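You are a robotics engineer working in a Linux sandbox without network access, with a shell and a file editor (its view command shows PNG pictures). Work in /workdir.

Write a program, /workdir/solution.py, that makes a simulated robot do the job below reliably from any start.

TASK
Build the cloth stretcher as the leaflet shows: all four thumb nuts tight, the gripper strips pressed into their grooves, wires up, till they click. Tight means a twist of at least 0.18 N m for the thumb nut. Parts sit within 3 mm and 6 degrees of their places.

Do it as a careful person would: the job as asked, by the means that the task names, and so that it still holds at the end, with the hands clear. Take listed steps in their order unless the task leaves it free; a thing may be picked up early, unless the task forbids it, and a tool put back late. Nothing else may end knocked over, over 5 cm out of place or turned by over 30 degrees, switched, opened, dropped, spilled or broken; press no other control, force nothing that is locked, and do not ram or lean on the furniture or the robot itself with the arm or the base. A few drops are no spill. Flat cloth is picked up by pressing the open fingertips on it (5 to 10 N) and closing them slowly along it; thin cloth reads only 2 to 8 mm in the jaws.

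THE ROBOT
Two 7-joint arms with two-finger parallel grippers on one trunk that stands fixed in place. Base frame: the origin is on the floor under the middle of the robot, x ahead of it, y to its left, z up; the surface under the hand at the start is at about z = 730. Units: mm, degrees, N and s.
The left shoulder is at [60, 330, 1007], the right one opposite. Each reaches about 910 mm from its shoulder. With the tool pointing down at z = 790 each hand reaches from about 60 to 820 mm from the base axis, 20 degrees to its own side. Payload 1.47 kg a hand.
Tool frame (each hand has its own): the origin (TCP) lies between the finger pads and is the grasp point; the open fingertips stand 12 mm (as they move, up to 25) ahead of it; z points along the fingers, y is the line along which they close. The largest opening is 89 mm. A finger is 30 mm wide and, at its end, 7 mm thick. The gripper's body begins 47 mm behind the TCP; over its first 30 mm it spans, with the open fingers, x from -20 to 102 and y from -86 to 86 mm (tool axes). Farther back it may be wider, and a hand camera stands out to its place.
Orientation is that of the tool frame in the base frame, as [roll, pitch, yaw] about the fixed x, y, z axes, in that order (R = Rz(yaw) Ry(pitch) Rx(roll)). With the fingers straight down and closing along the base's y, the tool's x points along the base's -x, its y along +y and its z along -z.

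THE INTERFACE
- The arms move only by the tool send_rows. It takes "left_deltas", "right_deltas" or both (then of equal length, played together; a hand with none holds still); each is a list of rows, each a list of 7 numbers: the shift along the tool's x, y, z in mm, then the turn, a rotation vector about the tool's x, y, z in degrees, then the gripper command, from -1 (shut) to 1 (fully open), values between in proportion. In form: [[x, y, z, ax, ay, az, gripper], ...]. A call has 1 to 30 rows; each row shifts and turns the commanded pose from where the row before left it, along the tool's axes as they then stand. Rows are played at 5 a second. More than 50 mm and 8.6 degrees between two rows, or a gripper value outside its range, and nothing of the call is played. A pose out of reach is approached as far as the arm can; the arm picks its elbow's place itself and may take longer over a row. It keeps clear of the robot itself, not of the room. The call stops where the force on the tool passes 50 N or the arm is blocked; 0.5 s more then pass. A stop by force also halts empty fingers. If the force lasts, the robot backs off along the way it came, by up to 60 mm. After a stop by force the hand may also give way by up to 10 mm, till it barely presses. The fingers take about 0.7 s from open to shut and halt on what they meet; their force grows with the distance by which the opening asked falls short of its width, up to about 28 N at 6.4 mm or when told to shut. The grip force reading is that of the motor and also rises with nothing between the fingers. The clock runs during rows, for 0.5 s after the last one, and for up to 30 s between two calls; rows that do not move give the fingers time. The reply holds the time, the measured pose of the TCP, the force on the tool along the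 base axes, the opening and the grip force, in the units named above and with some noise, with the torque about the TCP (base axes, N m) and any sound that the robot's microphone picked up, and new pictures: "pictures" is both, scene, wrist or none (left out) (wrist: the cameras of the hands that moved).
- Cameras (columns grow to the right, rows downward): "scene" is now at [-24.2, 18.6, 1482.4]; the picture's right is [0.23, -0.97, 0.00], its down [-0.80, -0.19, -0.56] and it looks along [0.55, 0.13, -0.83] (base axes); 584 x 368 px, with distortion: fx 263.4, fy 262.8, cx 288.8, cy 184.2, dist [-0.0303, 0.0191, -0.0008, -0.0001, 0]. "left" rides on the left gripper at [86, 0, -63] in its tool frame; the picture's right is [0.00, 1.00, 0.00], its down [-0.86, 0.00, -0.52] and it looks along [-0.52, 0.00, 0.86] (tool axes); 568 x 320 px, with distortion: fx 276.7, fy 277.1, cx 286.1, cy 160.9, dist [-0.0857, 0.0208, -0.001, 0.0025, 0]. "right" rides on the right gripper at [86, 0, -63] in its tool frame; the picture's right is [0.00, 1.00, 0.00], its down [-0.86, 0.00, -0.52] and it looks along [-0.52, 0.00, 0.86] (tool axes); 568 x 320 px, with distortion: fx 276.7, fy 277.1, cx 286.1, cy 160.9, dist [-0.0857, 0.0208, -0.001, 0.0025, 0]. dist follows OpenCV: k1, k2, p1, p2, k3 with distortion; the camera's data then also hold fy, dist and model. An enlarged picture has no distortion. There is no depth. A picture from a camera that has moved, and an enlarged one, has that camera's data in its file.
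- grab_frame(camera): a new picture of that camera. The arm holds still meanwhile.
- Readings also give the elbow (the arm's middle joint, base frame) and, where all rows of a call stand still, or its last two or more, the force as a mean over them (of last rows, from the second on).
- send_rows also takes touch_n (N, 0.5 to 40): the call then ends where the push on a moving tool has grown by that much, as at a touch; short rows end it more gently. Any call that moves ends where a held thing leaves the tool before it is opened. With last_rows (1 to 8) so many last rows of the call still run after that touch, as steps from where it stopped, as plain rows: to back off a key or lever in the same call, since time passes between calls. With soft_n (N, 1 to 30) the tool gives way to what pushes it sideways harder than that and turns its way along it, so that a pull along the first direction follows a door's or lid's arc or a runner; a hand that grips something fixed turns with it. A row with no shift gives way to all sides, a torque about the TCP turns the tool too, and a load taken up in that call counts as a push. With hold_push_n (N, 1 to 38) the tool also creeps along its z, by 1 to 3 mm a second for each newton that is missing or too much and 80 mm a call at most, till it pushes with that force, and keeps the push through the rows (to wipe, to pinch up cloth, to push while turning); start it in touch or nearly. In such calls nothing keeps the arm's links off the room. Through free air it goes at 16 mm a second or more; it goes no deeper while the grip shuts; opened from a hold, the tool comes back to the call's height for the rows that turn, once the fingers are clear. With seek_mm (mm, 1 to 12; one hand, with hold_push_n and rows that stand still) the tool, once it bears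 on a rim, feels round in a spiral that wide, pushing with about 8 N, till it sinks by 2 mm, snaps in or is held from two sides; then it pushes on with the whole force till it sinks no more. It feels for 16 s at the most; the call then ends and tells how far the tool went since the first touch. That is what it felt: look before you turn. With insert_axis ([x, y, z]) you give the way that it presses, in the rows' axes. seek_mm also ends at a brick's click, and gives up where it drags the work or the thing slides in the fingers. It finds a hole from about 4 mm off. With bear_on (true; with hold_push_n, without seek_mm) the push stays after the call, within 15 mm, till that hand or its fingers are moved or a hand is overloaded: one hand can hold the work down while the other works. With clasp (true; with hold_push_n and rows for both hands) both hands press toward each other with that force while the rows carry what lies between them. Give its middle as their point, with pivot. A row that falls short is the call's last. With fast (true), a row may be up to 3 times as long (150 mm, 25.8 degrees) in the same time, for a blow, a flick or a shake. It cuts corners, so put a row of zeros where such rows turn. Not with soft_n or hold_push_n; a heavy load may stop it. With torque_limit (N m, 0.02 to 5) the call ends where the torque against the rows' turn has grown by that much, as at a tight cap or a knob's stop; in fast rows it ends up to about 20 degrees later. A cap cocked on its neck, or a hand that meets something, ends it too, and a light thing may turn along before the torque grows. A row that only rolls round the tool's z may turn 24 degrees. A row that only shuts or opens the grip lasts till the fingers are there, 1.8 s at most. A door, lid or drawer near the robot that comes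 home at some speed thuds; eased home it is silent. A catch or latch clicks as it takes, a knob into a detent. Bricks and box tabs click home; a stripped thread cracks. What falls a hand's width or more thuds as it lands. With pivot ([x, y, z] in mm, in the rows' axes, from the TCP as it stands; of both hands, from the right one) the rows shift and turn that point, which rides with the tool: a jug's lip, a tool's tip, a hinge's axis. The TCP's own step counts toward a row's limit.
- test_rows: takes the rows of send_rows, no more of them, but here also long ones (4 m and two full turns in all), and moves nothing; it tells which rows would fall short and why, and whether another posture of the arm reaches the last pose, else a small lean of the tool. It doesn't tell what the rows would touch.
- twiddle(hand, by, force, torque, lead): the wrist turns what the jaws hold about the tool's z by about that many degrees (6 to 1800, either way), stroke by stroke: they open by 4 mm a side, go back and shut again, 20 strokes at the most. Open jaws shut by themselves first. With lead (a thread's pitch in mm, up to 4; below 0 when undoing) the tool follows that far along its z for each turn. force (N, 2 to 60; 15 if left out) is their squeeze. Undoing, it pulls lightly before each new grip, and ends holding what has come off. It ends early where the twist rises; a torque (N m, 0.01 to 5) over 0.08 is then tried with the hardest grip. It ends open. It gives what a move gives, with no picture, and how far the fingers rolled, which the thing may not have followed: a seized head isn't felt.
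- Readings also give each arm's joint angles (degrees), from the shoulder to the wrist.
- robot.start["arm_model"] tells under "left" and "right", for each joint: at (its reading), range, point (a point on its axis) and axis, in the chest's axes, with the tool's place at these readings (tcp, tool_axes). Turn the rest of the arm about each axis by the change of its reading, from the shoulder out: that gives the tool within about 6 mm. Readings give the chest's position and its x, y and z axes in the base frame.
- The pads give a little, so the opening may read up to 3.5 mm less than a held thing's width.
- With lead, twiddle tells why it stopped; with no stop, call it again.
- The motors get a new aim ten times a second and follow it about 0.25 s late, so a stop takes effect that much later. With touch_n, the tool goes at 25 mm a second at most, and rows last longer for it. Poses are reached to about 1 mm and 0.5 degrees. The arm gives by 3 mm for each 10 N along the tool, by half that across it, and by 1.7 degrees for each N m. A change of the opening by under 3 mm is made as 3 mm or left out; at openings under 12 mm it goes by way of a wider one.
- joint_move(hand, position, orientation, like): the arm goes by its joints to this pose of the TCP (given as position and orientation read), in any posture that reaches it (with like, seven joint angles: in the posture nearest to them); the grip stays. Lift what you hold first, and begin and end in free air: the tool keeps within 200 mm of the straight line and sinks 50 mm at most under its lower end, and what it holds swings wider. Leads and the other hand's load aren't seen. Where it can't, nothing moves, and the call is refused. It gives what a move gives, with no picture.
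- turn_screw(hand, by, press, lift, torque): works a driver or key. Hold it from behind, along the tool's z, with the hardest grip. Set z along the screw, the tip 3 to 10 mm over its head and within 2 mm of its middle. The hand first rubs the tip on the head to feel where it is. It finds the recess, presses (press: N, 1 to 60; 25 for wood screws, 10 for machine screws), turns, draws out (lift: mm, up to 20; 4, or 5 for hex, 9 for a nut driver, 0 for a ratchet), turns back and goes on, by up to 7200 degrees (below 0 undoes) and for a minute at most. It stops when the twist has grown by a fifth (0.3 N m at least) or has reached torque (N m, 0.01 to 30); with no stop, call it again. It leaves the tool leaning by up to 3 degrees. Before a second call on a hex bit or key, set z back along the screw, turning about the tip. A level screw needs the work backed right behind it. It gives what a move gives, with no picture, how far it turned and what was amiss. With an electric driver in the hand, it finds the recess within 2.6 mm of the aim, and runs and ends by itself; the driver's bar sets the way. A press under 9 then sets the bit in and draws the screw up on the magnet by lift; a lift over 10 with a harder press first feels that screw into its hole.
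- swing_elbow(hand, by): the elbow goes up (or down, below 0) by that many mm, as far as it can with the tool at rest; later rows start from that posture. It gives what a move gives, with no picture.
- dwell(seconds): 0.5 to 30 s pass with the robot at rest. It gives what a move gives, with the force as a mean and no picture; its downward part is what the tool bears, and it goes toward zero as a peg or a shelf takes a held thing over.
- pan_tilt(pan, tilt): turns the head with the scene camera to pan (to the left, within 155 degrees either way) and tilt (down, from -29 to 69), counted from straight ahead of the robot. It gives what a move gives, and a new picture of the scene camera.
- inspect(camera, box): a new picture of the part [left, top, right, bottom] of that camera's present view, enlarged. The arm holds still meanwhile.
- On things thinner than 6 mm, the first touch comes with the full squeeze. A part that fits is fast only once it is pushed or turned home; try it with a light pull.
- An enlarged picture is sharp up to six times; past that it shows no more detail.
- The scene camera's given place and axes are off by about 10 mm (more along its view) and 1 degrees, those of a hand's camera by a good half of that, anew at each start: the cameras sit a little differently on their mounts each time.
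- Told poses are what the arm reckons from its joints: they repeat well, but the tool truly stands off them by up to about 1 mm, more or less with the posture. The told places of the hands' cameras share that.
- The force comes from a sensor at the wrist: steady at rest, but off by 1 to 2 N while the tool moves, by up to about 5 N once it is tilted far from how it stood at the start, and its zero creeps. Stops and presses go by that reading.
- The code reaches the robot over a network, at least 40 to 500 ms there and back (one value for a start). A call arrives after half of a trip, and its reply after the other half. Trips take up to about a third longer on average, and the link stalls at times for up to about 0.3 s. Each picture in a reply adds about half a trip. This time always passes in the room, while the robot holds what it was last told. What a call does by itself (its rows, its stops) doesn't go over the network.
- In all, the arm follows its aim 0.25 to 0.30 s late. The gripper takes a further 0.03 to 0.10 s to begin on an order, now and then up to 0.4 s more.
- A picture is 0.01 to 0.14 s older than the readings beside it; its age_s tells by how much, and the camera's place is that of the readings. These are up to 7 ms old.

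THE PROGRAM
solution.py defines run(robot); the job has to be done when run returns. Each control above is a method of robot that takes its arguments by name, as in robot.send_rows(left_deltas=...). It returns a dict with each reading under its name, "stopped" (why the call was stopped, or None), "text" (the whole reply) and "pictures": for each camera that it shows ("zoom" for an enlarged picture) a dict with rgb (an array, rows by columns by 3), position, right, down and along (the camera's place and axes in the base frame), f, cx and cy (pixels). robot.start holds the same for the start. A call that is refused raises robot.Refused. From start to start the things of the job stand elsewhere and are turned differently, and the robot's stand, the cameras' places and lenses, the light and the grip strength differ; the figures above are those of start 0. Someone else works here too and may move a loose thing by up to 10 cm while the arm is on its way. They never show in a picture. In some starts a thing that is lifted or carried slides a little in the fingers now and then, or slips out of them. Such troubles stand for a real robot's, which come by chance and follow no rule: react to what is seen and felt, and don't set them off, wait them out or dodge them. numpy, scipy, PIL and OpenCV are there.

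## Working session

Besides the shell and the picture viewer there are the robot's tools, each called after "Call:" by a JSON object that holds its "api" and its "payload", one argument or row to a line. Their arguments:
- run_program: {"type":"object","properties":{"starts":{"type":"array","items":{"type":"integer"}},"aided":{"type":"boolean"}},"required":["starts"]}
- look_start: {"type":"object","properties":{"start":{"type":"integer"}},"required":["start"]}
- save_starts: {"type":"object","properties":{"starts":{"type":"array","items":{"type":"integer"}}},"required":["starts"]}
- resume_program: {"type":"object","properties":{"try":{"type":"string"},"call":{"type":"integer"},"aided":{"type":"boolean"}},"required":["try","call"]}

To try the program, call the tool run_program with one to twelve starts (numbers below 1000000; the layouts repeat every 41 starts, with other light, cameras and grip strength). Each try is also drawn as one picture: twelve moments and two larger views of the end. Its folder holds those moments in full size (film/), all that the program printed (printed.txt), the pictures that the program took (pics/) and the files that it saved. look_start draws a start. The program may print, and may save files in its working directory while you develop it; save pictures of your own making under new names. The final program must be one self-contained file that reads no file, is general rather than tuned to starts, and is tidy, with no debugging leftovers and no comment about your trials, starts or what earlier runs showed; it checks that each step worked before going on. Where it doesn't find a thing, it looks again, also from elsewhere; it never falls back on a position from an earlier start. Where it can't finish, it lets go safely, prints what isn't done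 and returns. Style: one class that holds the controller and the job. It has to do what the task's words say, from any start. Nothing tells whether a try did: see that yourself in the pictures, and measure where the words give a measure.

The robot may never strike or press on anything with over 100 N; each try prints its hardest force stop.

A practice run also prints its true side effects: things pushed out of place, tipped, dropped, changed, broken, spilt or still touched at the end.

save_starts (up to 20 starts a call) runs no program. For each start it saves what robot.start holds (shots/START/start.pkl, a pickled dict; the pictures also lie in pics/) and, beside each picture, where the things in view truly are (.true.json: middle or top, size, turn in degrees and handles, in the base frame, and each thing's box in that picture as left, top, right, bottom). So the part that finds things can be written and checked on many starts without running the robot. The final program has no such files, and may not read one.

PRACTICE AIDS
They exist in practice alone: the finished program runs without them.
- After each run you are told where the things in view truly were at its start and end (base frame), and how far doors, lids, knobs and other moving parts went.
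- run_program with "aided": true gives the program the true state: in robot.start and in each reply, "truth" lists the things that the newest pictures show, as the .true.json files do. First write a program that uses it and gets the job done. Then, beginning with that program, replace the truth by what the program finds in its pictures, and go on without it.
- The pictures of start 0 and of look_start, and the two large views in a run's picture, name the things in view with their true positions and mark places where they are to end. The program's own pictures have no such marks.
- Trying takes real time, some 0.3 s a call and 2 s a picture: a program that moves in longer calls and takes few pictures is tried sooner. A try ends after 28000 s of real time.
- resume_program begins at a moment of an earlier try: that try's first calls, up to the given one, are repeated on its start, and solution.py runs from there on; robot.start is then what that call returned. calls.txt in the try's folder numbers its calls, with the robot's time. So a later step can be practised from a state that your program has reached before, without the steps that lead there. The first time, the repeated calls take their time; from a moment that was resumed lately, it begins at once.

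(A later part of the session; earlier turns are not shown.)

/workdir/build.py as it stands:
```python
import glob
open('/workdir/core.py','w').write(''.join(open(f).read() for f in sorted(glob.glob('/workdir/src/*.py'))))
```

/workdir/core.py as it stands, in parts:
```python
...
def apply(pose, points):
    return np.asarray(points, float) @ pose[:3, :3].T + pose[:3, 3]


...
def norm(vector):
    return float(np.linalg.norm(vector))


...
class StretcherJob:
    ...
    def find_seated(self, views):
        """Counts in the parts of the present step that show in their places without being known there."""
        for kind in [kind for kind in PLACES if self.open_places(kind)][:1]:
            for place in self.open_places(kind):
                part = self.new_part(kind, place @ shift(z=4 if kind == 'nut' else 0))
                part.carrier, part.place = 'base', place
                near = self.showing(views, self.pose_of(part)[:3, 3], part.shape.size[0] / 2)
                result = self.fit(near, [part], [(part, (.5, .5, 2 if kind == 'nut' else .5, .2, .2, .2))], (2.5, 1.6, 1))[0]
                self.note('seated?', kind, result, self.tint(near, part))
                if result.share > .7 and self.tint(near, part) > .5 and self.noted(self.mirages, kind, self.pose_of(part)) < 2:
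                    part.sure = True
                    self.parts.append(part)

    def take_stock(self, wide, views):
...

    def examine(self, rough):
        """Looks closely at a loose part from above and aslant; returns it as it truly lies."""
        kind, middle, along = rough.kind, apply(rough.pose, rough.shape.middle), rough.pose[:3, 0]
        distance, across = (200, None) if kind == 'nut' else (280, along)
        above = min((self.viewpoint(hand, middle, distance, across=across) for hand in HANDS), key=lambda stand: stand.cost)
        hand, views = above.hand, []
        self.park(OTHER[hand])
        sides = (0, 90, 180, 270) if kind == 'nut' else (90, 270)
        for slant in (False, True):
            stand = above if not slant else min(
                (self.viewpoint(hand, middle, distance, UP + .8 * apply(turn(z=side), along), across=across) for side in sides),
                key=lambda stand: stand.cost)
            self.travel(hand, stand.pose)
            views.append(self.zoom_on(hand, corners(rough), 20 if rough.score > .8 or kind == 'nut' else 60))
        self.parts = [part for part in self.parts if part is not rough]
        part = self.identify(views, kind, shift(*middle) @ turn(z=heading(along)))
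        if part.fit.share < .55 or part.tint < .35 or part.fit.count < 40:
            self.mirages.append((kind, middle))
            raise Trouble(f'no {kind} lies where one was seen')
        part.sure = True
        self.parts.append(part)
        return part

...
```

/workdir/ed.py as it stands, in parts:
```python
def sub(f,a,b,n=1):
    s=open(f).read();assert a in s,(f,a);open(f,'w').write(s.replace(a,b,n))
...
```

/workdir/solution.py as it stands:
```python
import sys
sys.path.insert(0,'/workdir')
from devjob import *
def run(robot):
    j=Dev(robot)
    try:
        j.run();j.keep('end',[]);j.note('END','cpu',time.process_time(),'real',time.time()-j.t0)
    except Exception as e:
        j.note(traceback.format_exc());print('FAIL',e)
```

```bash
cd /workdir && cat src/50_build.py; cat devjob.py; cat sm.py; cat ed.py
```

```text
    # ------------------------------------------------------------ making room

    def studs_in_reach(self, pose, limit):
        """Whether a hand that points straight down reaches each stud of a base in this pose."""
        return all(min(norm(self.wrist(hand, pose @ place @ shift(z=50) @ FINGERS_DOWN)) for hand in HANDS) < limit for place in PLACES['nut'])

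    def working_pose(self):
        """Where the base has to stand for all studs to be in reach: as near as can be to where it is."""
        fixtures = placed(*[(f.pose, f.boxes) for f in self.fixtures])
        if not self.studs_in_reach(self.base.pose, 636):
            for step in sorted(itertools.product(range(-110, 1, 5), range(-60, 61, 5)), key=norm):
                pose = shift(*step) @ self.base.pose
                if self.studs_in_reach(pose, 628) and gap(placed((pose @ shift(z=9), FINISHED)), fixtures) > 7:
                    return pose
        return self.base.pose

    def building_site(self, kind):
        """The room that the stretcher takes up by the time this kind of part is due, on its way to the working pose too."""
        if kind in ('cheek', 'brace'):
            return [(self.base.pose @ place, SHAPES['cheek'].bulk) for place in PLACES['cheek']]
        goal = self.working_pose()
        return [(blend(self.base.pose, goal, share), FINISHED) for share in (0, .5, 1)]

    def hemmed_in(self, part, pose, site):
        """Whether a part in this pose is in the stretcher's way, or would be hard to take from beside it."""
        room = gap(placed((pose, part.shape.bulk)), placed(*site), 90)
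        return room < 8 or (room < 90 and not any(plan.cost < 3 for plan in self.pick_plans(part, pose, site)))

    def make_room(self):
        """Moves the parts that would be hemmed in, while they are still easy to take."""
        for part in self.loose():
            site = self.building_site(part.kind)
            if part.kind != 'cheek' and self.hemmed_in(part, part.pose, site):
                part = part if part.sure else self.examine(part)
                if self.hemmed_in(part, part.pose, site):
                    self.move_aside(part, lambda pose: not self.hemmed_in(part, pose, site))

    def slide_base(self, goal):
        """Slides the stretcher over the mat by its brace."""
        brace = next(part for part in self.built() if part.kind == 'brace')
        obstacles, width, options = self.obstacles([brace]), brace.shape.size[1], []
        for hand, yaw, spot in itertools.product(HANDS, (0, 180), (0, -25, 25)):
            grasp = brace.place @ turn(z=yaw) @ shift(spot, 0, 20) @ FINGERS_DOWN @ shift(z=-fingertip(width))
            cost = self.effort(hand, self.base.pose @ grasp, width + 14, obstacles, 75) + self.strain(hand, shift(z=75) @ goal @ grasp)
            options.append((cost + abs(spot) / 25, len(options), hand, grasp))
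        cost, _, hand, grasp = min(options)
        if cost == np.inf:
            raise Trouble('no hand reaches the brace to slide the stretcher')
        self.hover(hand, shift(z=75) @ self.base.pose @ grasp, width + 14, brace)
        self.close_on(hand, self.base.pose @ grasp, width, 'brace')
        before = self.tool(hand)
        self.line(hand, shift(*(goal - self.base.pose)[:2, 3]) @ self.aim[hand], (4, 2), touch_n=20)
        self.base.pose = shift(*(self.tool(hand) - before)[:2, 3]) @ self.base.pose
        self.set_jaws(hand, width + 14)
        self.back_off(hand, shift(z=75) @ self.aim[hand])
        self.sight(hand, brace, brace.place)

    def hover(self, hand, pose, opening, part):
        """Takes an empty hand to a pose over a part of the stretcher and sights that part."""
        self.park(OTHER[hand])
        self.grip[hand] = 2 * opening / OPEN - 1
        self.travel(hand, pose)
        return self.sight(hand, part, part.place)

    # ------------------------------------------------------------ building

    def fetch(self, kind):
        """Takes up a part of this kind in a grasp that suits one of its places; returns the hand."""
        if not self.loose(kind):
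            self.survey()
        if not self.loose(kind):
            self.sweep(kind)
        if not self.loose(kind):
            self.mirages.clear()
            raise Trouble(f'no loose {kind} is in sight')
        part = min(self.loose(kind), key=lambda part: (
            self.noted(self.setbacks, kind, part.pose) + norm(part.pose[:2, 3] - (300, 0)) / 400 - part.score))

        def handy(pose):
            plan = self.direct_plan(part, pose) if kind != 'nut' or pose[2, 2] > .995 else None
            return plan is not None and plan.cost < 3.5

        for moves_left in range(4, -1, -1):
            part = self.examine(part)
            self.setbacks.append((kind, part.pose[:3, 3]))
            if handy(part.pose) or not moves_left or not self.move_aside(part, handy):
                break
        plan = self.direct_plan(part, part.pose)
        if not plan:
            raise Trouble(f'there is no way to take the {kind} to its place')
        self.take(part, plan)
        return plan.hand

    def watch(self, hand, part, place):
        """Brings the free hand to where its camera sees this place from the side."""
        watcher, goal = OTHER[hand], self.base.pose @ place
        marks = apply(goal, [(x * part.shape.size[0] / 2, 0, HOLDS[part.kind].depth + 4) for x in (-1.05, -.8, .8, 1.05)])
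        target, solids = marks.mean(0), self.obstacles(extra=self.arm(hand)[:2])
        aims = []
        for bearing, tilt, further in itertools.product(range(45, 136, 15), (62, 52, 42), (1, 1.3)):
            aim = (turn(z=SIDE[watcher] * bearing) @ turn(y=tilt))[:3, 2] * further
            lengthwise = 0 if part.kind == 'nut' else (unit(aim[:2]) @ goal[:2, 0]) ** 2
            aims.append((aim, .7 * lengthwise + (62 - tilt) / 25 + further + 4 * hidden(marks, target + 310 * aim, solids).mean()))
        stand = self.viewpoint(watcher, target, 310, aims=aims, beside=self.whole_arm(hand, room=20))
        if stand.cost < np.inf:
            self.grip[watcher] = 1.
            self.travel(watcher, stand.pose, optional=True)

    def side_views(self, camera, part, place):
        """Enlarged views of a part and its place, end by end."""
        half, station = part.shape.size[0] / 2, Record(pose=np.eye(4), kind='error')
        spans = [(-half, half)] if half < 100 or camera == 'scene' else [(-half, 0), (0, half)]
        poses = self.pose_of(part), self.base.pose @ place
        marks = [[apply(pose, (x, 0, z)) for pose in poses for x in span for z in (0, part.shape.size[2])] for span in spans]
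        return [view for points in marks if (view := self.zoom_on(camera, points, 22, station))]

    def find_tilt(self, views, cheek):
        """Sets a cheek to the tilt in its slot that fits the views best."""
        options = []
        for tilt in (0, 2, -2, 4, -4):
            cheek.pose = cheek.place @ turn(x=tilt)
            share = self.fit(views, [cheek], [(cheek, (.4, .4, .3, 1, .05, .15))], (1.6, 1, .7))[0].share
            options.append((share - .01 * abs(tilt), tilt, cheek.pose))
            if share > .85:
                break
        cheek.pose = max(options)[2]

    def sight(self, hand, part, place):
        """Finds the part, the base and the parts that take it, from all three cameras at once."""
        views = [self.snap(hand), *self.side_views(OTHER[hand], part, place), *self.side_views('scene', part, place)]
        for view in views[1:]:
            view.tools[hand] = views[0].tools[hand]
        seats = [other for other in self.built() if other.kind in HOLDS[part.kind].seats and other.carrier]
        frames = [(self.base, (1.5, 1.5, .7, .1, .1, .4)), *self.stations(views[::-1], (1, 1, 1, .15, .15, .15))]
        self.locate_base(views, frames, without=part)
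        for seat in seats:
            if seat.kind == 'cheek':
                self.find_tilt(views, seat)
        frames += [(seat, (.4, .4, .1, .5 if seat.kind == 'cheek' else .05, .05, .15)) for seat in seats]
        parts = [part] + [other for other in self.built() if other is not part]
        loose = (3, .4, 2, .4, 2, .4) if part.carrier == hand else (1, 1, 1, 1, 1, 1)
        result = self.fit(views, parts, [(part, loose), *frames], (2.5, 1.6, 1, .7, .5))[0]
        if result.share < .75:
            self.search(views, part, np.eye(3), 2 * np.array(loose))
            result = self.fit(views, parts, [(part, loose), *frames], (2.5, 1.6, 1, .7, .5))[0]
        return result

    def ends(self, part, place):
        """Where the two ends of a part's underside are, from their places and in the frame of the place."""
        ends = np.array([(s * min(100, part.shape.size[0] / 2), 0, 0) for s in (-1, 1)])
        return apply(inverse(self.base.pose @ place) @ self.pose_of(part), ends) - ends

    def rims(self, kind, place):
        """How far the two rims that take a part's ends truly lie from their places, in the frame of the place."""
        seats = [part for part in self.built() if part.kind in HOLDS[kind].seats and part.carrier]
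        offsets = np.zeros((2, 3))
        for k, s in enumerate((-1, 1) if seats else ()):
            rim = s * min(100, SHAPES[kind].size[0] / 2), 0, HOLDS[kind].rim
            seat = min(seats, key=lambda seat: abs(apply(inverse(seat.place) @ place, rim)[1]))
            offsets[k] = apply(inverse(place) @ seat.pose @ inverse(seat.place) @ place, rim) - rim
        return offsets

    def way_in(self, part, place, scatter=None):
        """Tool poses that take the held part into its place: the end far from the fingers first, each end aimed at its own rim.

        The aim is set off by scatter (along, and across at each end); without it, the way goes on from where the part is.
        """
        hold, half = HOLDS[part.kind], min(100, part.shape.size[0] / 2)
        first = int(part.grasp.tool[0, 3] < 0)
        drops = np.radians(hold.slope) * half * np.array([-1, 1]) * (2 * first - 1)
        rims, ends = self.rims(part.kind, place), self.ends(part, place)
        top = min(hold.depth + 6, (ends[:, 2] + drops * ramp(ends[:, 2].mean(), hold.level - 3, hold.level)).max())
        marks = top, hold.rim + .5, hold.rim - .8, hold.rim - 5, hold.rim - 8, hold.level, hold.level - 3, -2.5
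        heights = np.array(sorted((z for z in marks if -2.5 <= z <= top), reverse=True))
        settled = np.clip(rims[:, 0].mean(), -.5, .5)
        along = np.interp(heights - hold.rim, (-8, -5, -.8, .5), (settled, rims[1 - first, 0], rims[1 - first, 0], rims[first, 0]))
        along += ends[:, 0].mean() - along[0] if scatter is None else scatter[0]
        across = ends[:, 1] if scatter is None else rims[:, 1] + scatter[1:]
        yaw = np.degrees(np.diff(across)[0] / 2 / half) * (part.kind != 'nut')
        slopes = np.degrees(drops[1] / half) * ramp(heights, hold.level - 3, hold.level)
        return [self.base.pose @ place @ shift(x, across.mean(), z) @ turn(0, slope, yaw) @ inverse(part.pose)
                for x, z, slope in zip(along, heights, slopes)]

    def insert(self, hand, place):
        """Lowers the held part into its place. On a rim it feels round for the way in; failing that, it lifts and aims anew."""
        part, hold, chance = self.held[hand], HOLDS[self.held[hand].kind], np.random.default_rng(0)
        before, move = np.inf, None
        for attempt in range(24):
            if self.sight(hand, part, place).share < .45:
                raise Trouble(f'the {part.kind} does not show well in the fingers')
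            heights = self.ends(part, place)[:, 2]
            if heights.max() < hold.home:
                return
            if move and (move == 'aim' or before - heights.mean() > 1.5):
                move = 'push'
            else:
                move = 'feel' if move == 'push' and heights.min() > hold.home - 1 else 'aim'
            before = heights.mean()
            if move == 'feel':
                self.send(hand, self.still(hand, 5), hold_push_n=8, seek_mm=3, insert_axis=(-self.tool(hand)[2, :3]).tolist())
            elif move == 'push':
                self.lower(hand, self.way_in(part, place), 7)
            else:
                self.line(hand, shift(z=3) @ self.aim[hand], (3, 2))
                self.lower(hand, self.way_in(part, place, min(.1 * attempt, .8) * chance.standard_normal(3).clip(-2, 2)), 4)
            self.note('insert', attempt, self.ends(part, place)[:, 2].mean(), self.ends(part, place), self.rims(part.kind, place)[:, :2], self.load(hand), move)
        raise Trouble(f'the {part.kind} does not go into its place')

    def lower(self, hand, path, force):
        self.line(hand, path[0], (4, 2))
        self.send(hand, self.rows(hand, [self.aim[hand], *path[1:]], (1.6, 1)) + self.still(hand), touch_n=force)

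    def add(self, kind):
        """Fetches a part, sets it in its place and checks that it stays there when let go."""
        hand = self.fetch(kind)
        part = self.held[hand]
        cost, place = self.best_place(hand, kind, part.grasp, self.obstacles())
        if cost == np.inf:
            raise Trouble(f'the {kind} has slid too far in the fingers')
        self.travel(hand, shift(z=HOLDS[kind].depth + 12) @ self.base.pose @ place @ inverse(part.pose))
        if kind != 'nut':
            self.watch(hand, part, place)
        self.insert(hand, place)
        part.place = place
        self.let_go(hand, 'base')
        part.pose = part.pose if kind == 'nut' else place
        self.check_seated(part, self.sight(hand, part, place), HOLDS[kind].home)
        part.fast = kind not in ('nut', 'strip')

    def check_seated(self, part, sighting, height):
        """A part that does not show in its place, at most this high, counts as loose again."""
        ends = self.ends(part, part.place)
        self.note('confirm', sighting, ends)
        if sighting.share < .5 or ends[:, 2].max() > height or abs(ends[:, :2]).max() > 2.5:
            part.pose, part.carrier, part.sure = self.pose_of(part), None, False
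            self.mirages.append((part.kind, part.pose[:3, 3]))
            raise Trouble(f'the {part.kind} does not sit in its place')
"""Development wrapper: logs, overlays and checkpoints."""
import glob,sys,os,time,pickle,re,traceback
sys.path.insert(0,'/workdir')
import core
from core import *
np.set_printoptions(precision=2,suppress=True,linewidth=190)
def p6(M): return np.r_[M[:3,3],rotation_of(M)]
def fmt(x):
    if isinstance(x,(float,np.floating)): return '%.2f'%x
    if isinstance(x,np.ndarray) and x.shape==(4,4): return str(p6(x))
    if isinstance(x,Record): return '{'+' '.join(f'{k}={fmt(v)}' for k,v in vars(x).items() if k in('share','count','kind','hand','cost','opening','pose','tint','grasp','tool'))+'}'
    if isinstance(x,(list,tuple)): return '('+' '.join(fmt(v) for v in x)+')'
    return re.sub(r'\s+',' ',str(x))
class Dev(StretcherJob):
    def __init__(s,robot):
        super().__init__(robot);s.n=0;s.t0=time.time();s.pics=0
    def note(s,*a):
        with open('log.txt','a') as f: f.write(f"{s.n} t{s.reading['time_s']:.0f} "+' '.join(fmt(x) for x in a)+'\n')
    def call(s,c,**a):
        s.n+=1;r=super().call(c,**a)
        t=r.get('text','')
        extra=[l for l in t.split('\n') if not re.match(r'(time_s|left_|right_|chest|head pan|picture|left joints|right joints|$)',l)]
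        if c not in('grab_frame','inspect','pan_tilt') and (extra or r.get('stopped')):
            s.note('  >',c,{k:v for k,v in a.items() if 'deltas' not in k and k!='orientation'},' | '.join(extra)[:400])
        return r
    def overlay(s,tag,views,parts):
        os.makedirs('ov',exist_ok=True)
        for k,v in enumerate(views):
            im=np.ascontiguousarray(v.picture['rgb'][...,::-1])
            for p in parts:
                P,_,cam=s.visible(v,p,s.bystanders(parts))
                for u in project(v.picture,apply(inverse(cam),P)): cv2.circle(im,tuple(int(a) for a in u*16),14,(0,0,255) if p.carrier in HANDS else(0,255,0),-1,cv2.LINE_AA,4)
            cv2.putText(im,f'{s.n} {tag}',(3,14),0,.5,(0,255,255),1);cv2.imwrite(f'ov/{s.n:04d}_{tag}_{k}.jpg',im,[cv2.IMWRITE_JPEG_QUALITY,92])
    def keep(s,tag,views):
        os.makedirs('st',exist_ok=True)
        V=[Record(**{k:({} if k=='cache' else x) for k,x in vars(v).items()}) for v in views]
        st={k:v for k,v in vars(s).items() if k not in('robot','lastviews')};st['reading']={k:v for k,v in s.reading.items() if k not in('pictures','truth')}
        pickle.dump((st,V,s.robot.start if tag=='stock' else None),open(f'st/{s.n:04d}_{tag}.pkl','wb'))
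    def restore(s,f):
        st=pickle.load(open(f,'rb'))[0];st['reading'].update({k:v for k,v in s.robot.start.items() if k!='pictures'});vars(s).update(st)
        s.robot.start['pictures']=pickle.load(open(sorted(glob.glob('/workdir/runs/*_start%s/st/*stock.pkl'%re.search(r'_start(\d+)',f)[1]))[0],'rb'))[2]['pictures']
        for x in s.fixtures:
            if x.boxes.shape==LEAFLET.shape and np.allclose(x.boxes,LEAFLET): x.boxes=LEAFLET
    def take_stock(s,wide,views):
        s.keep('stock',[wide]+views);t=time.process_time();super().take_stock(wide,views)
        s.note('stock',time.process_time()-t,*[f"{p.kind[:2]}{np.round(apply(p.pose,p.shape.middle)[:2]).astype(int)}{p.score:.2f}" for p in s.loose()],len(s.fixtures));s.overlay('stock',views,s.loose())
    def identify(s,views,kind,spot):
        s.spot=spot,kind;p=super().identify(views,kind,spot);s.note('identify',p,p.fit,'tilt',angle_between(p.pose[:3,2],UP));s.overlay('id',views,[p])
        s.keep('id',views)
        return p
    def take(s,part,plan):
        s.note('take',part.kind,plan);super().take(part,plan);s.note('taken w',s.width(plan.hand))
    def feel(s,hand,view):
        p=s.held[hand];b=p.pose;s.keep('feel',[view]);super().feel(hand,view);s.note('feel',s.fit([view],[p],[],(.5,))[0],'moved',np.r_[(p.pose-b)[:3,3],rotation_of(p.pose@inverse(b))]);s.overlay('feel',[view],[p])
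    def locate_base(s,views,frames,without=None):
        b=s.base.pose;s.keep('base',views);s.lastviews=views
        try: super().locate_base(views,frames,without)
        except Trouble:
            s.overlay('basefail',views,s.built());raise
    def sight(s,hand,part,place):
        b,p=s.base.pose,part.pose;r=super().sight(hand,part,place);V=s.lastviews;del s.lastviews
        s.note('sight',r,'part',np.r_[(part.pose-p)[:3,3],rotation_of(part.pose@inverse(p))],'base',p6(inverse(b)@s.base.pose)[[0,1,5]],'ends',s.ends(part,place),'tilt',*[rotation_of(c.pose@inverse(c.place))[0] for c in s.built() if c.kind=='cheek'],'sh',*[f'{r.share:.2f}' for r in s.fit(V,s.built(),[],(.7,))])
        s.overlay('sight',V,s.built()+[p for p in s.held.values() if p]);return r
    def follow(s,hand,rows,stopped,in_air):
        t=s.aim[hand]
        for r in rows: t=t@shift(*r[:3])@turn(*r[3:6])
        if not stopped:
            with open('res.txt','a') as f: f.write(' '.join('%.2f'%x for x in np.r_[s.n,bool(in_air),(s.tool(hand)-t)[:3,3],rotation_of(s.tool(hand)@inverse(t)),s.load(hand)])+'\n')
        super().follow(hand,rows,stopped,in_air)
    def travel(s,hand,goal,optional=False):
        try: super().travel(hand,goal,optional)
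        except Trouble:
            s.failed=hand,goal;s.keep('travel',[]);raise
        with open('joints.txt','a') as f: f.write(f"{s.n} {hand} {np.array(s.reading[hand+'_joint angles'])} {s.reading[hand+'_elbow'][2]} {s.polar(hand,goal)} {norm(s.elbow(hand,None)-s.elbow(hand,s.tool(hand))):.0f} {np.array(s.wrist_bend(hand,goal))}\n")
    def unwind(s,hand):
        s.note('UNWIND',hand,s.reading[hand+'_joint angles']);super().unwind(hand)
    def watch(s,hand,part,place):
        super().watch(hand,part,place);s.note('watch',s.polar(OTHER[hand],s.tool(OTHER[hand])))
    def put_down(s,hand,pose):
        s.note('put_down',hand,pose);super().put_down(hand,pose)
    def tighten(s,p):
        s.keep('tighten',[]);s.note('TIGHTEN');super().tighten(p)
    def press(s,p):
        s.keep('press',[]);s.note('PRESS');super().press(p)
    def slide_base(s,g):
        s.keep('slide',[]);s.note('SLIDE',(g-s.base.pose)[:2,3]);super().slide_base(g);s.note('slid',s.base.pose)
    def make_room(s):
        s.keep('room',[]);t=time.process_time();super().make_room();s.note('room cpu',time.process_time()-t)
    def move_aside(s,p,good):
        s.keep('aside',[]);s.note('ASIDE',p.kind);r=super().move_aside(p,good);s.note('aside',r);return r
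    def way_down(s,*a):
        t=time.process_time();r=super().way_down(*a);s.note('way_down cpu',time.process_time()-t);return r
    def roll_over(s,p,good):
        s.note('ROLL');return super().roll_over(p,good)
    def add(s,kind):
        s.keep('add',[]);s.note('ADD',kind,'cpu',time.process_time(),'real',time.time()-s.t0);super().add(kind)
import sys,glob,re
for d in sorted(glob.glob(f'runs/{sys.argv[1]}_start*')):
    out=[]
    for l in open(d+'/log.txt'):
        w=l.split()
        if w[2]=='ADD': out.append(f"\n  {w[0]} {w[1]} "+l.split('ADD ')[1].split(' cpu')[0]+':')
        elif w[2]=='insert': out.append({'aim':'','push':'p','feel':'f'}.get(w[-1],'')+'%.0f'%float(w[4]))
        elif w[2]=='put_down': out.append('PD')
        elif w[2]=='sag': out.append('sag%.0f'%float(w[4]))
        elif w[2]=='confirm':
            v=[float(x) for x in re.findall(r'-?\d+\.\d*',l.split('}')[1])];out.append(re.search(r'share=\d(\S+)',l)[1]+'z%.1f'%max(v[2],v[5]))
        elif w[2]=='pressed': out.append('P:'+w[3])
        elif w[2]=='TROUBLE': out.append('!!'+' '.join(w[3:])[:90]+'!!')
        elif w[2]=='Traceback': out.append('\n  EXC '+l.strip()[-110:])
        elif w[2]=='>' and 'twiddle' in l: out.append('tw'+l.split('rolled: ')[1].split('.')[0]+('T' if 'rose to the torque' in l else '!'+l.split('stopped:')[1][:60] if 'stopped:' in l else '')+(l[l.index('heard'):][:20] if 'heard' in l else ''))
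        elif w[2]=='>' and 'seek_mm' in l: out.append('' if 'sank and bears' in l else '('+l.split('|')[-1][-50:].strip()+')')
        elif w[2]=='UNWIND': out.append('U')
        elif w[2]=='>' and 'changed by as much' not in l and not l.strip().endswith('} heard: snap'): out.append('<'+w[0]+' '+re.sub(r'.*as the arm can: row \d+ .row \d+:','',l.split('} ')[-1].strip())[:60]+'>')
        elif w[2].isupper(): out.append(' '.join(w[2:])[:70])
    s=' '.join(out)
    print(d,s if len(sys.argv)>2 else re.sub(r'\n  (\d+ t\d+ )(?!EXC)',r' | ',s))
def sub(f,a,b,n=1):
    s=open(f).read();assert a in s,(f,a);open(f,'w').write(s.replace(a,b,n))
def cut(f,a,b,new):
    s=open(f).read();i=s.index(a);j=s.index(b,i) if b else len(s);open(f,'w').write(s[:i]+new+s[j:])
H,C,S,F,P,B,N,R=['/workdir/src/'+x+'.py' for x in ('00_head','10_class','20_see','30_find','40_pick','50_build','60_fasten','70_run')]
```

```bash
cd /workdir && cat > e2.py <<'EOF'
from ed import *
sub(F,'''    def examine(self, rough):
        """Looks closely at a loose part from above and aslant; returns it as it truly lies."""''','''    def examine(self, rough, again=True):
        """Looks closely at a loose part from above and aslant, again if it turns up elsewhere; returns it as it truly lies."""''')
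sub(F,"20 if rough.score > .8 or kind == 'nut' else 60","20 if (again and rough.score > .8) or kind == 'nut' else 60")
sub(F,'''        part.sure = True
        self.parts.append(part)
        return part''','''        part.sure = True
        self.parts.append(part)
        return self.examine(part, False) if again and norm(apply(part.pose, part.shape.middle) - middle) > 15 else part''')
EOF
python e2.py && python build.py && python -c "import devjob" && cat solution.py | head -3
```

```text
import sys
sys.path.insert(0,'/workdir')
from devjob import *
```

Call:
{"api": "run_program", "payload": {
  "starts": [0,1,7,8,12,5,9,11]
}}

```text
start 0: the program ran to its end; ended at 1516 s after 722 calls; force stops 0; side effects: none; picture: runs/027_start0/film.png
truly, at the start (base frame, mm): side cheek middle [552.0, -38.0, 788.0], turned 0.0 degrees; side cheek middle [552.0, -92.0, 788.0], turned 0.0 degrees; brace middle [552.0, 311.0, 756.0], turned 0.0 degrees; cross rail middle [672.0, 468.0, 747.0], turned -90.0 degrees; cross rail middle [597.0, 468.0, 747.0], turned -90.0 degrees; side rail middle [522.0, 468.0, 747.0], turned -90.0 degrees; side rail middle [408.0, 487.0, 747.0], turned 84.0 degrees; thumb nut middle [667.0, -357.0, 737.0], turned 74.0 degrees; thumb nut middle [451.0, -151.0, 745.0], turned 92.0 degrees; thumb nut middle [762.0, -256.0, 737.0], turned -173.0 degrees; thumb nut middle [704.0, -299.0, 745.0], turned -172.0 degrees; gripper strip middle [640.0, -148.0, 746.0], turned 0.0 degrees; gripper strip middle [640.0, -198.0, 746.0], turned 0.0 degrees; gripper strip middle [401.0, -320.0, 745.0], turned -113.0 degrees; gripper strip middle [408.0, -152.0, 746.0], turned -93.0 degrees; stretcher base middle [562.0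, 140.0, 747.0], turned -90.0 degrees
truly, at the end (base frame, mm): side cheek middle [564.0, 237.0, 796.0], turned 0.0 degrees; side cheek middle [564.0, 38.0, 796.0], turned 0.0 degrees; brace middle [564.0, 137.0, 775.0], turned -90.0 degrees; cross rail middle [464.0, 137.0, 825.0], turned 90.0 degrees; cross rail middle [664.0, 138.0, 825.0], turned -90.0 degrees; side rail middle [564.0, 38.0, 825.0], turned -180.0 degrees; side rail middle [564.0, 238.0, 825.0], turned 0.0 degrees; thumb nut middle [664.0, 237.0, 841.0], turned 96.0 degrees; thumb nut middle [464.0, 38.0, 841.0], turned 125.0 degrees; thumb nut middle [664.0, 38.0, 841.0], turned -118.0 degrees; thumb nut middle [464.0, 237.0, 841.0], turned -69.0 degrees; gripper strip middle [564.0, 238.0, 837.0], turned 0.0 degrees; gripper strip middle [664.0, 138.0, 837.0], turned -90.0 degrees; gripper strip middle [464.0, 137.0, 837.0], turned -90.0 degrees; gripper strip middle [564.0, 38.0, 837.0], turned -180.0 degrees; yellow t-shirt middle [566.0, -710.0, 732.0], its own corners (two of the hem, then the upper outer ends) [[383.0, -845.0, 732.0], [384.0, -576.0, 735.0], [653.0, -501.0, 733.0], [653.0, -919.0, 733.0]], the middle of its top edge [726.0, -710.0, 732.0], 100% lying open
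The stretcher is built.

start 1: the program ran to its end; ended at 1635 s after 769 calls; force stops 0; side effects: none; picture: runs/027_start1/film.png
truly, at the start (base frame, mm): side cheek middle [452.0, -238.0, 788.0], turned 0.0 degrees; side cheek middle [452.0, -292.0, 788.0], turned 0.0 degrees; brace middle [431.0, 111.0, 756.0], turned -4.0 degrees; cross rail middle [620.0, 286.0, 747.0], turned -117.0 degrees; cross rail middle [497.0, 268.0, 747.0], turned -90.0 degrees; side rail middle [422.0, 268.0, 747.0], turned -90.0 degrees; side rail middle [347.0, 268.0, 747.0], turned -90.0 degrees; thumb nut middle [279.0, -164.0, 745.0], turned 41.0 degrees; thumb nut middle [285.0, -413.0, 745.0], turned -169.0 degrees; thumb nut middle [285.0, -272.0, 745.0], turned 180.0 degrees; thumb nut middle [260.0, -331.0, 737.0], turned 75.0 degrees; gripper strip middle [457.0, -353.0, 746.0], turned -2.0 degrees; gripper strip middle [521.0, -391.0, 746.0], turned 2.0 degrees; gripper strip middle [641.0, -540.0, 738.0], turned -139.0 degrees; gripper strip middle [353.0, -551.0, 743.0], turned -75.0 degrees; stretcher base middle [462.0, -60.0, 747.0], turned -90.0 degrees
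truly, at the end (base frame, mm): side cheek middle [462.0, 32.0, 796.0], turned -1.0 degrees; side cheek middle [459.0, -168.0, 796.0], turned -1.0 degrees; brace middle [461.0, -68.0, 775.0], turned -91.0 degrees; cross rail middle [361.0, -67.0, 825.0], turned 89.0 degrees; cross rail middle [561.0, -70.0, 825.0], turned 89.0 degrees; side rail middle [459.0, -168.0, 825.0], turned -1.0 degrees; side rail middle [462.0, 32.0, 825.0], turned 179.0 degrees; thumb nut middle [359.0, -166.0, 841.0], turned 94.0 degrees; thumb nut middle [362.0, 33.0, 841.0], turned -57.0 degrees; thumb nut middle [562.0, 31.0, 841.0], turned -142.0 degrees; thumb nut middle [559.0, -169.0, 841.0], turned -3.0 degrees; gripper strip middle [462.0, 32.0, 837.0], turned -1.0 degrees; gripper strip middle [459.0, -168.0, 837.0], turned -1.0 degrees; gripper strip middle [561.0, -70.0, 837.0], turned -91.0 degrees; gripper strip middle [361.0, -67.0, 837.0], turned 89.0 degrees; thread reel middle [577.0, -640.0, 751.0], turned -90.0 degrees
The stretcher is built.

start 7: the program ran to its end; ended at 1686 s after 809 calls; force stops 0; side effects: none; picture: runs/027_start7/film.png
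truly, at the start (base frame, mm): side cheek middle [502.0, -88.0, 788.0], turned 0.0 degrees; side cheek middle [502.0, -142.0, 788.0], turned 0.0 degrees; brace middle [502.0, 261.0, 756.0], turned 0.0 degrees; cross rail middle [706.0, 474.0, 745.0], turned 159.0 degrees; cross rail middle [547.0, 418.0, 747.0], turned -90.0 degrees; side rail middle [472.0, 418.0, 747.0], turned -90.0 degrees; side rail middle [322.0, 362.0, 745.0], turned 90.0 degrees; thumb nut middle [319.0, -331.0, 741.0], turned 118.0 degrees; thumb nut middle [332.0, -30.0, 745.0], turned -131.0 degrees; thumb nut middle [318.0, -203.0, 740.0], turned 157.0 degrees; thumb nut middle [611.0, -367.0, 741.0], turned 165.0 degrees; gripper strip middle [590.0, -198.0, 746.0], turned 0.0 degrees; gripper strip middle [590.0, -248.0, 746.0], turned 0.0 degrees; gripper strip middle [383.0, -272.0, 746.0], turned -98.0 degrees; gripper strip middle [576.0, -421.0, 738.0], turned 8.0 degrees; stretcher base middle [512.0, 90.0, 747.0], turned -90.0 degrees
truly, at the end (base frame, mm): side cheek middle [513.0, 191.0, 796.0], turned 0.0 degrees; side cheek middle [512.0, -9.0, 796.0], turned 0.0 degrees; brace middle [512.0, 91.0, 775.0], turned -90.0 degrees; cross rail middle [412.0, 91.0, 825.0], turned 90.0 degrees; cross rail middle [612.0, 90.0, 825.0], turned -90.0 degrees; side rail middle [513.0, 191.0, 825.0], turned 179.0 degrees; side rail middle [512.0, -10.0, 825.0], turned 0.0 degrees; thumb nut middle [613.0, 190.0, 841.0], turned -23.0 degrees; thumb nut middle [612.0, -10.0, 841.0], turned 82.0 degrees; thumb nut middle [413.0, 191.0, 841.0], turned 104.0 degrees; thumb nut middle [412.0, -9.0, 841.0], turned -58.0 degrees; gripper strip middle [412.0, 91.0, 837.0], turned 90.0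 degrees; gripper strip middle [513.0, 191.0, 837.0], turned -1.0 degrees; gripper strip middle [512.0, -10.0, 837.0], turned 180.0 degrees; gripper strip middle [612.0, 90.0, 837.0], turned 90.0 degrees; yellow t-shirt middle [515.0, -760.0, 732.0], its own corners (two of the hem, then the upper outer ends) [[333.0, -895.0, 732.0], [333.0, -626.0, 735.0], [603.0, -551.0, 733.0], [603.0, -969.0, 733.0]], the middle of its top edge [676.0, -760.0, 732.0], 100% lying open
The stretcher is built.

start 8: the program ran to its end; ended at 1983 s after 1091 calls; force stops 0; side effects: none; picture: runs/027_start8/film.png
truly, at the start (base frame, mm): side cheek middle [402.0, -188.0, 788.0], turned 0.0 degrees; side cheek middle [402.0, -242.0, 788.0], turned 0.0 degrees; brace middle [402.0, 161.0, 756.0], turned 0.0 degrees; cross rail middle [598.0, 287.0, 746.0], turned 6.0 degrees; cross rail middle [447.0, 318.0, 747.0], turned -90.0 degrees; side rail middle [372.0, 318.0, 747.0], turned -90.0 degrees; side rail middle [297.0, 318.0, 747.0], turned -90.0 degrees; thumb nut middle [503.0, -467.0, 741.0], turned -167.0 degrees; thumb nut middle [335.0, -376.0, 745.0], turned -118.0 degrees; thumb nut middle [706.0, -322.0, 737.0], turned 2.0 degrees; thumb nut middle [616.0, -306.0, 737.0], turned -135.0 degrees; gripper strip middle [490.0, -298.0, 746.0], turned 0.0 degrees; gripper strip middle [455.0, -345.0, 746.0], turned 168.0 degrees; gripper strip middle [210.0, -221.0, 738.0], turned 88.0 degrees; gripper strip middle [390.0, -482.0, 743.0], turned 157.0 degrees; stretcher base middle [412.0, -10.0, 747.0], turned -90.0 degrees
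truly, at the end (base frame, mm): side cheek middle [411.0, 89.0, 796.0], turned -2.0 degrees; side cheek middle [406.0, -110.0, 796.0], turned -2.0 degrees; brace middle [408.0, -11.0, 775.0], turned -92.0 degrees; cross rail middle [308.0, -8.0, 825.0], turned -92.0 degrees; cross rail middle [509.0, -13.0, 825.0], turned -92.0 degrees; side rail middle [405.0, -111.0, 825.0], turned 178.0 degrees; side rail middle [412.0, 90.0, 825.0], turned 178.0 degrees; thumb nut middle [501.0, -98.0, 841.0], turned 164.0 degrees; thumb nut middle [311.0, 92.0, 841.0], turned -81.0 degrees; thumb nut middle [306.0, -108.0, 841.0], turned -88.0 degrees; thumb nut middle [511.0, 86.0, 841.0], turned -124.0 degrees; gripper strip middle [490.0, -298.0, 746.0], turned 0.0 degrees; gripper strip middle [455.0, -345.0, 746.0], turned 168.0 degrees; gripper strip middle [210.0, -221.0, 738.0], turned 88.0 degrees; gripper strip middle [390.0, -483.0, 742.0], turned 158.0 degrees; thread reel middle [527.0, -590.0, 751.0], turned -90.0 degrees
Stopped: the fingers did not close well on the nut.
Not done: 1 x nut, 4 x strip.

start 12: the program ran to its end; ended at 1802 s after 710 calls; force stops 0; side effects: none; picture: runs/027_start12/film.png
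truly, at the start (base frame, mm): side cheek middle [552.0, -38.0, 788.0], turned 0.0 degrees; side cheek middle [552.0, -92.0, 788.0], turned 0.0 degrees; brace middle [552.0, 311.0, 756.0], turned 0.0 degrees; cross rail middle [672.0, 468.0, 747.0], turned -90.0 degrees; cross rail middle [597.0, 468.0, 747.0], turned -90.0 degrees; side rail middle [522.0, 468.0, 747.0], turned -90.0 degrees; side rail middle [447.0, 468.0, 747.0], turned -90.0 degrees; thumb nut middle [406.0, -86.0, 745.0], turned 34.0 degrees; thumb nut middle [862.0, -148.0, 737.0], turned -130.0 degrees; thumb nut middle [741.0, -242.0, 737.0], turned -82.0 degrees; thumb nut middle [768.0, -188.0, 737.0], turned 63.0 degrees; gripper strip middle [640.0, -148.0, 746.0], turned 0.0 degrees; gripper strip middle [640.0, -198.0, 746.0], turned 0.0 degrees; gripper strip middle [693.0, -352.0, 738.0], turned -15.0 degrees; gripper strip middle [479.0, -145.0, 746.0], turned 3.0 degrees; yellow t-shirt middle [566.0, -710.0, 732.0], its own corners (two of the hem, then the upper outer ends) [[383.0, -845.0, 732.0], [384.0, -576.0, 735.0], [653.0, -501.0, 733.0], [653.0, -919.0, 733.0]], the middle of its top edge [726.0, -710.0, 732.0], 100% lying open
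truly, at the end (base frame, mm): side cheek middle [564.0, 239.0, 796.0], turned 0.0 degrees; side cheek middle [562.0, 40.0, 796.0], turned 0.0 degrees; brace middle [563.0, 139.0, 775.0], turned -90.0 degrees; cross rail middle [462.0, 140.0, 825.0], turned 90.0 degrees; cross rail middle [662.0, 138.0, 825.0], turned -90.0 degrees; side rail middle [562.0, 39.0, 825.0], turned 0.0 degrees; side rail middle [563.0, 239.0, 825.0], turned 180.0 degrees; thumb nut middle [462.0, 40.0, 841.0], turned -29.0 degrees; thumb nut middle [662.0, 39.0, 841.0], turned 20.0 degrees; thumb nut middle [464.0, 240.0, 841.0], turned -118.0 degrees; thumb nut middle [664.0, 239.0, 841.0], turned 81.0 degrees; gripper strip middle [462.0, 140.0, 837.0], turned 90.0 degrees; gripper strip middle [563.0, 239.0, 837.0], turned 0.0 degrees; gripper strip middle [662.0, 138.0, 837.0], turned 90.0 degrees; gripper strip middle [562.0, 39.0, 837.0], turned 0.0 degrees; yellow t-shirt middle [566.0, -710.0, 732.0], its own corners (two of the hem, then the upper outer ends) [[383.0, -845.0, 732.0], [384.0, -576.0, 735.0], [653.0, -501.0, 733.0], [653.0, -919.0, 733.0]], the middle of its top edge [726.0, -710.0, 732.0], 100% lying open
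The stretcher is built.

start 5: the program ran to its end; ended at 615 s after 416 calls; force stops 0; side effects: none; picture: runs/027_start5/film.png
truly, at the start (base frame, mm): side cheek middle [652.0, -188.0, 788.0], turned 0.0 degrees; side cheek middle [652.0, -242.0, 788.0], turned 0.0 degrees; brace middle [652.0, 161.0, 756.0], turned 0.0 degrees; cross rail middle [870.0, 380.0, 744.0], turned 119.0 degrees; cross rail middle [697.0, 318.0, 747.0], turned -90.0 degrees; side rail middle [622.0, 318.0, 747.0], turned -90.0 degrees; side rail middle [547.0, 318.0, 747.0], turned -90.0 degrees; thumb nut middle [464.0, -234.0, 737.0], turned -110.0 degrees; thumb nut middle [909.0, -274.0, 737.0], turned -38.0 degrees; thumb nut middle [505.0, -456.0, 745.0], turned -122.0 degrees; thumb nut middle [691.0, -513.0, 737.0], turned 112.0 degrees; gripper strip middle [740.0, -298.0, 746.0], turned 0.0 degrees; gripper strip middle [740.0, -348.0, 746.0], turned 0.0 degrees; gripper strip middle [487.0, -338.0, 746.0], turned -96.0 degrees; gripper strip middle [831.0, -489.0, 738.0], turned -178.0 degrees; stretcher base middle [662.0, -10.0, 747.0], turned -90.0 degrees
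truly, at the end (base frame, mm): side cheek middle [609.0, -110.0, 796.0], turned 0.0 degrees; side cheek middle [611.0, 90.0, 796.0], turned 0.0 degrees; brace middle [610.0, -10.0, 775.0], turned 90.0 degrees; cross rail middle [870.0, 380.0, 744.0], turned 119.0 degrees; cross rail middle [510.0, -10.0, 825.0], turned 90.0 degrees; side rail middle [622.0, 318.0, 747.0], turned -90.0 degrees; side rail middle [547.0, 318.0, 747.0], turned -90.0 degrees; thumb nut middle [464.0, -234.0, 737.0], turned -110.0 degrees; thumb nut middle [909.0, -274.0, 737.0], turned -38.0 degrees; thumb nut middle [505.0, -456.0, 745.0], turned -122.0 degrees; thumb nut middle [691.0, -513.0, 737.0], turned 112.0 degrees; gripper strip middle [740.0, -298.0, 746.0], turned 0.0 degrees; gripper strip middle [740.0, -348.0, 746.0], turned 0.0 degrees; gripper strip middle [487.0, -338.0, 746.0], turned -96.0 degrees; gripper strip middle [831.0, -489.0, 738.0], turned -178.0 degrees
Stopped: there is no way to take the cross rail to its place.
Not done: 1 x cross rail, 2 x side rail, 4 x nut, 4 x strip.

start 9: the program ran to its end; ended at 2108 s after 1039 calls; force stops 0; side effects: none; picture: runs/027_start9/film.png
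truly, at the start (base frame, mm): side cheek middle [602.0, -88.0, 788.0], turned 0.0 degrees; side cheek middle [602.0, -142.0, 788.0], turned 0.0 degrees; brace middle [602.0, 261.0, 756.0], turned 0.0 degrees; cross rail middle [816.0, 424.0, 745.0], turned -24.0 degrees; cross rail middle [646.0, 438.0, 747.0], turned 82.0 degrees; side rail middle [572.0, 418.0, 747.0], turned -90.0 degrees; side rail middle [450.0, 416.0, 747.0], turned -96.0 degrees; thumb nut middle [504.0, -343.0, 745.0], turned -177.0 degrees; thumb nut middle [562.0, -412.0, 737.0], turned -119.0 degrees; thumb nut middle [452.0, -53.0, 745.0], turned 86.0 degrees; thumb nut middle [763.0, -123.0, 745.0], turned -75.0 degrees; gripper strip middle [690.0, -198.0, 746.0], turned 0.0 degrees; gripper strip middle [641.0, -253.0, 746.0], turned 169.0 degrees; gripper strip middle [437.0, 107.0, 746.0], turned -96.0 degrees; gripper strip middle [408.0, -191.0, 738.0], turned -87.0 degrees; stretcher base middle [612.0, 90.0, 747.0], turned -90.0 degrees
truly, at the end (base frame, mm): side cheek middle [587.0, -21.0, 796.0], turned -1.0 degrees; side cheek middle [589.0, 179.0, 796.0], turned -1.0 degrees; brace middle [588.0, 79.0, 775.0], turned -91.0 degrees; cross rail middle [687.0, 78.0, 825.0], turned -91.0 degrees; cross rail middle [487.0, 80.0, 825.0], turned -91.0 degrees; side rail middle [586.0, -21.0, 825.0], turned 179.0 degrees; side rail middle [588.0, 179.0, 825.0], turned 179.0 degrees; thumb nut middle [489.0, 180.0, 841.0], turned -131.0 degrees; thumb nut middle [687.0, -22.0, 841.0], turned -150.0 degrees; thumb nut middle [487.0, -20.0, 841.0], turned 29.0 degrees; thumb nut middle [689.0, 178.0, 841.0], turned 69.0 degrees; gripper strip middle [588.0, 179.0, 837.0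], turned -1.0 degrees; gripper strip middle [487.0, 80.0, 837.0], turned -91.0 degrees; gripper strip middle [586.0, -21.0, 837.0], turned -1.0 degrees; gripper strip middle [687.0, 78.0, 837.0], turned 89.0 degrees
The stretcher is built.

start 11: the program ran to its end; ended at 1543 s after 846 calls; force stops 0; side effects: none; picture: runs/027_start11/film.png
truly, at the start (base frame, mm): side cheek middle [602.0, 12.0, 788.0], turned 0.0 degrees; side cheek middle [602.0, -42.0, 788.0], turned 0.0 degrees; brace middle [602.0, 361.0, 756.0], turned 0.0 degrees; cross rail middle [722.0, 518.0, 747.0], turned -90.0 degrees; cross rail middle [647.0, 518.0, 747.0], turned -90.0 degrees; side rail middle [568.0, 581.0, 747.0], turned -91.0 degrees; side rail middle [469.0, 582.0, 747.0], turned -106.0 degrees; thumb nut middle [413.0, -262.0, 737.0], turned -40.0 degrees; thumb nut middle [590.0, -196.0, 745.0], turned 158.0 degrees; thumb nut middle [445.0, -7.0, 745.0], turned 126.0 degrees; thumb nut middle [644.0, -245.0, 745.0], turned -156.0 degrees; gripper strip middle [690.0, -98.0, 746.0], turned 0.0 degrees; gripper strip middle [690.0, -148.0, 746.0], turned 0.0 degrees; gripper strip middle [408.0, 192.0, 738.0], turned -95.0 degrees; gripper strip middle [478.0, -178.0, 746.0], turned -38.0 degrees; stretcher base middle [612.0, 190.0, 747.0], turned -90.0 degrees
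truly, at the end (base frame, mm): side cheek middle [611.0, 290.0, 796.0], turned 0.0 degrees; side cheek middle [611.0, 91.0, 796.0], turned 0.0 degrees; brace middle [611.0, 190.0, 775.0], turned 90.0 degrees; cross rail middle [712.0, 190.0, 825.0], turned -90.0 degrees; cross rail middle [511.0, 190.0, 825.0], turned -90.0 degrees; side rail middle [611.0, 90.0, 825.0], turned 180.0 degrees; side rail middle [612.0, 291.0, 825.0], turned 180.0 degrees; thumb nut middle [511.0, 91.0, 841.0], turned -51.0 degrees; thumb nut middle [711.0, 290.0, 841.0], turned 136.0 degrees; thumb nut middle [683.0, 228.0, 763.0], turned 172.0 degrees; thumb nut middle [511.0, 291.0, 841.0], turned 147.0 degrees; gripper strip middle [690.0, -98.0, 746.0], turned 0.0 degrees; gripper strip middle [690.0, -148.0, 746.0], turned 0.0 degrees; gripper strip middle [408.0, 192.0, 738.0], turned -95.0 degrees; gripper strip middle [478.0, -178.0, 746.0], turned -38.0 degrees
Stopped: no nut lies where one was seen.
Not done: 1 x nut, 4 x strip.
```

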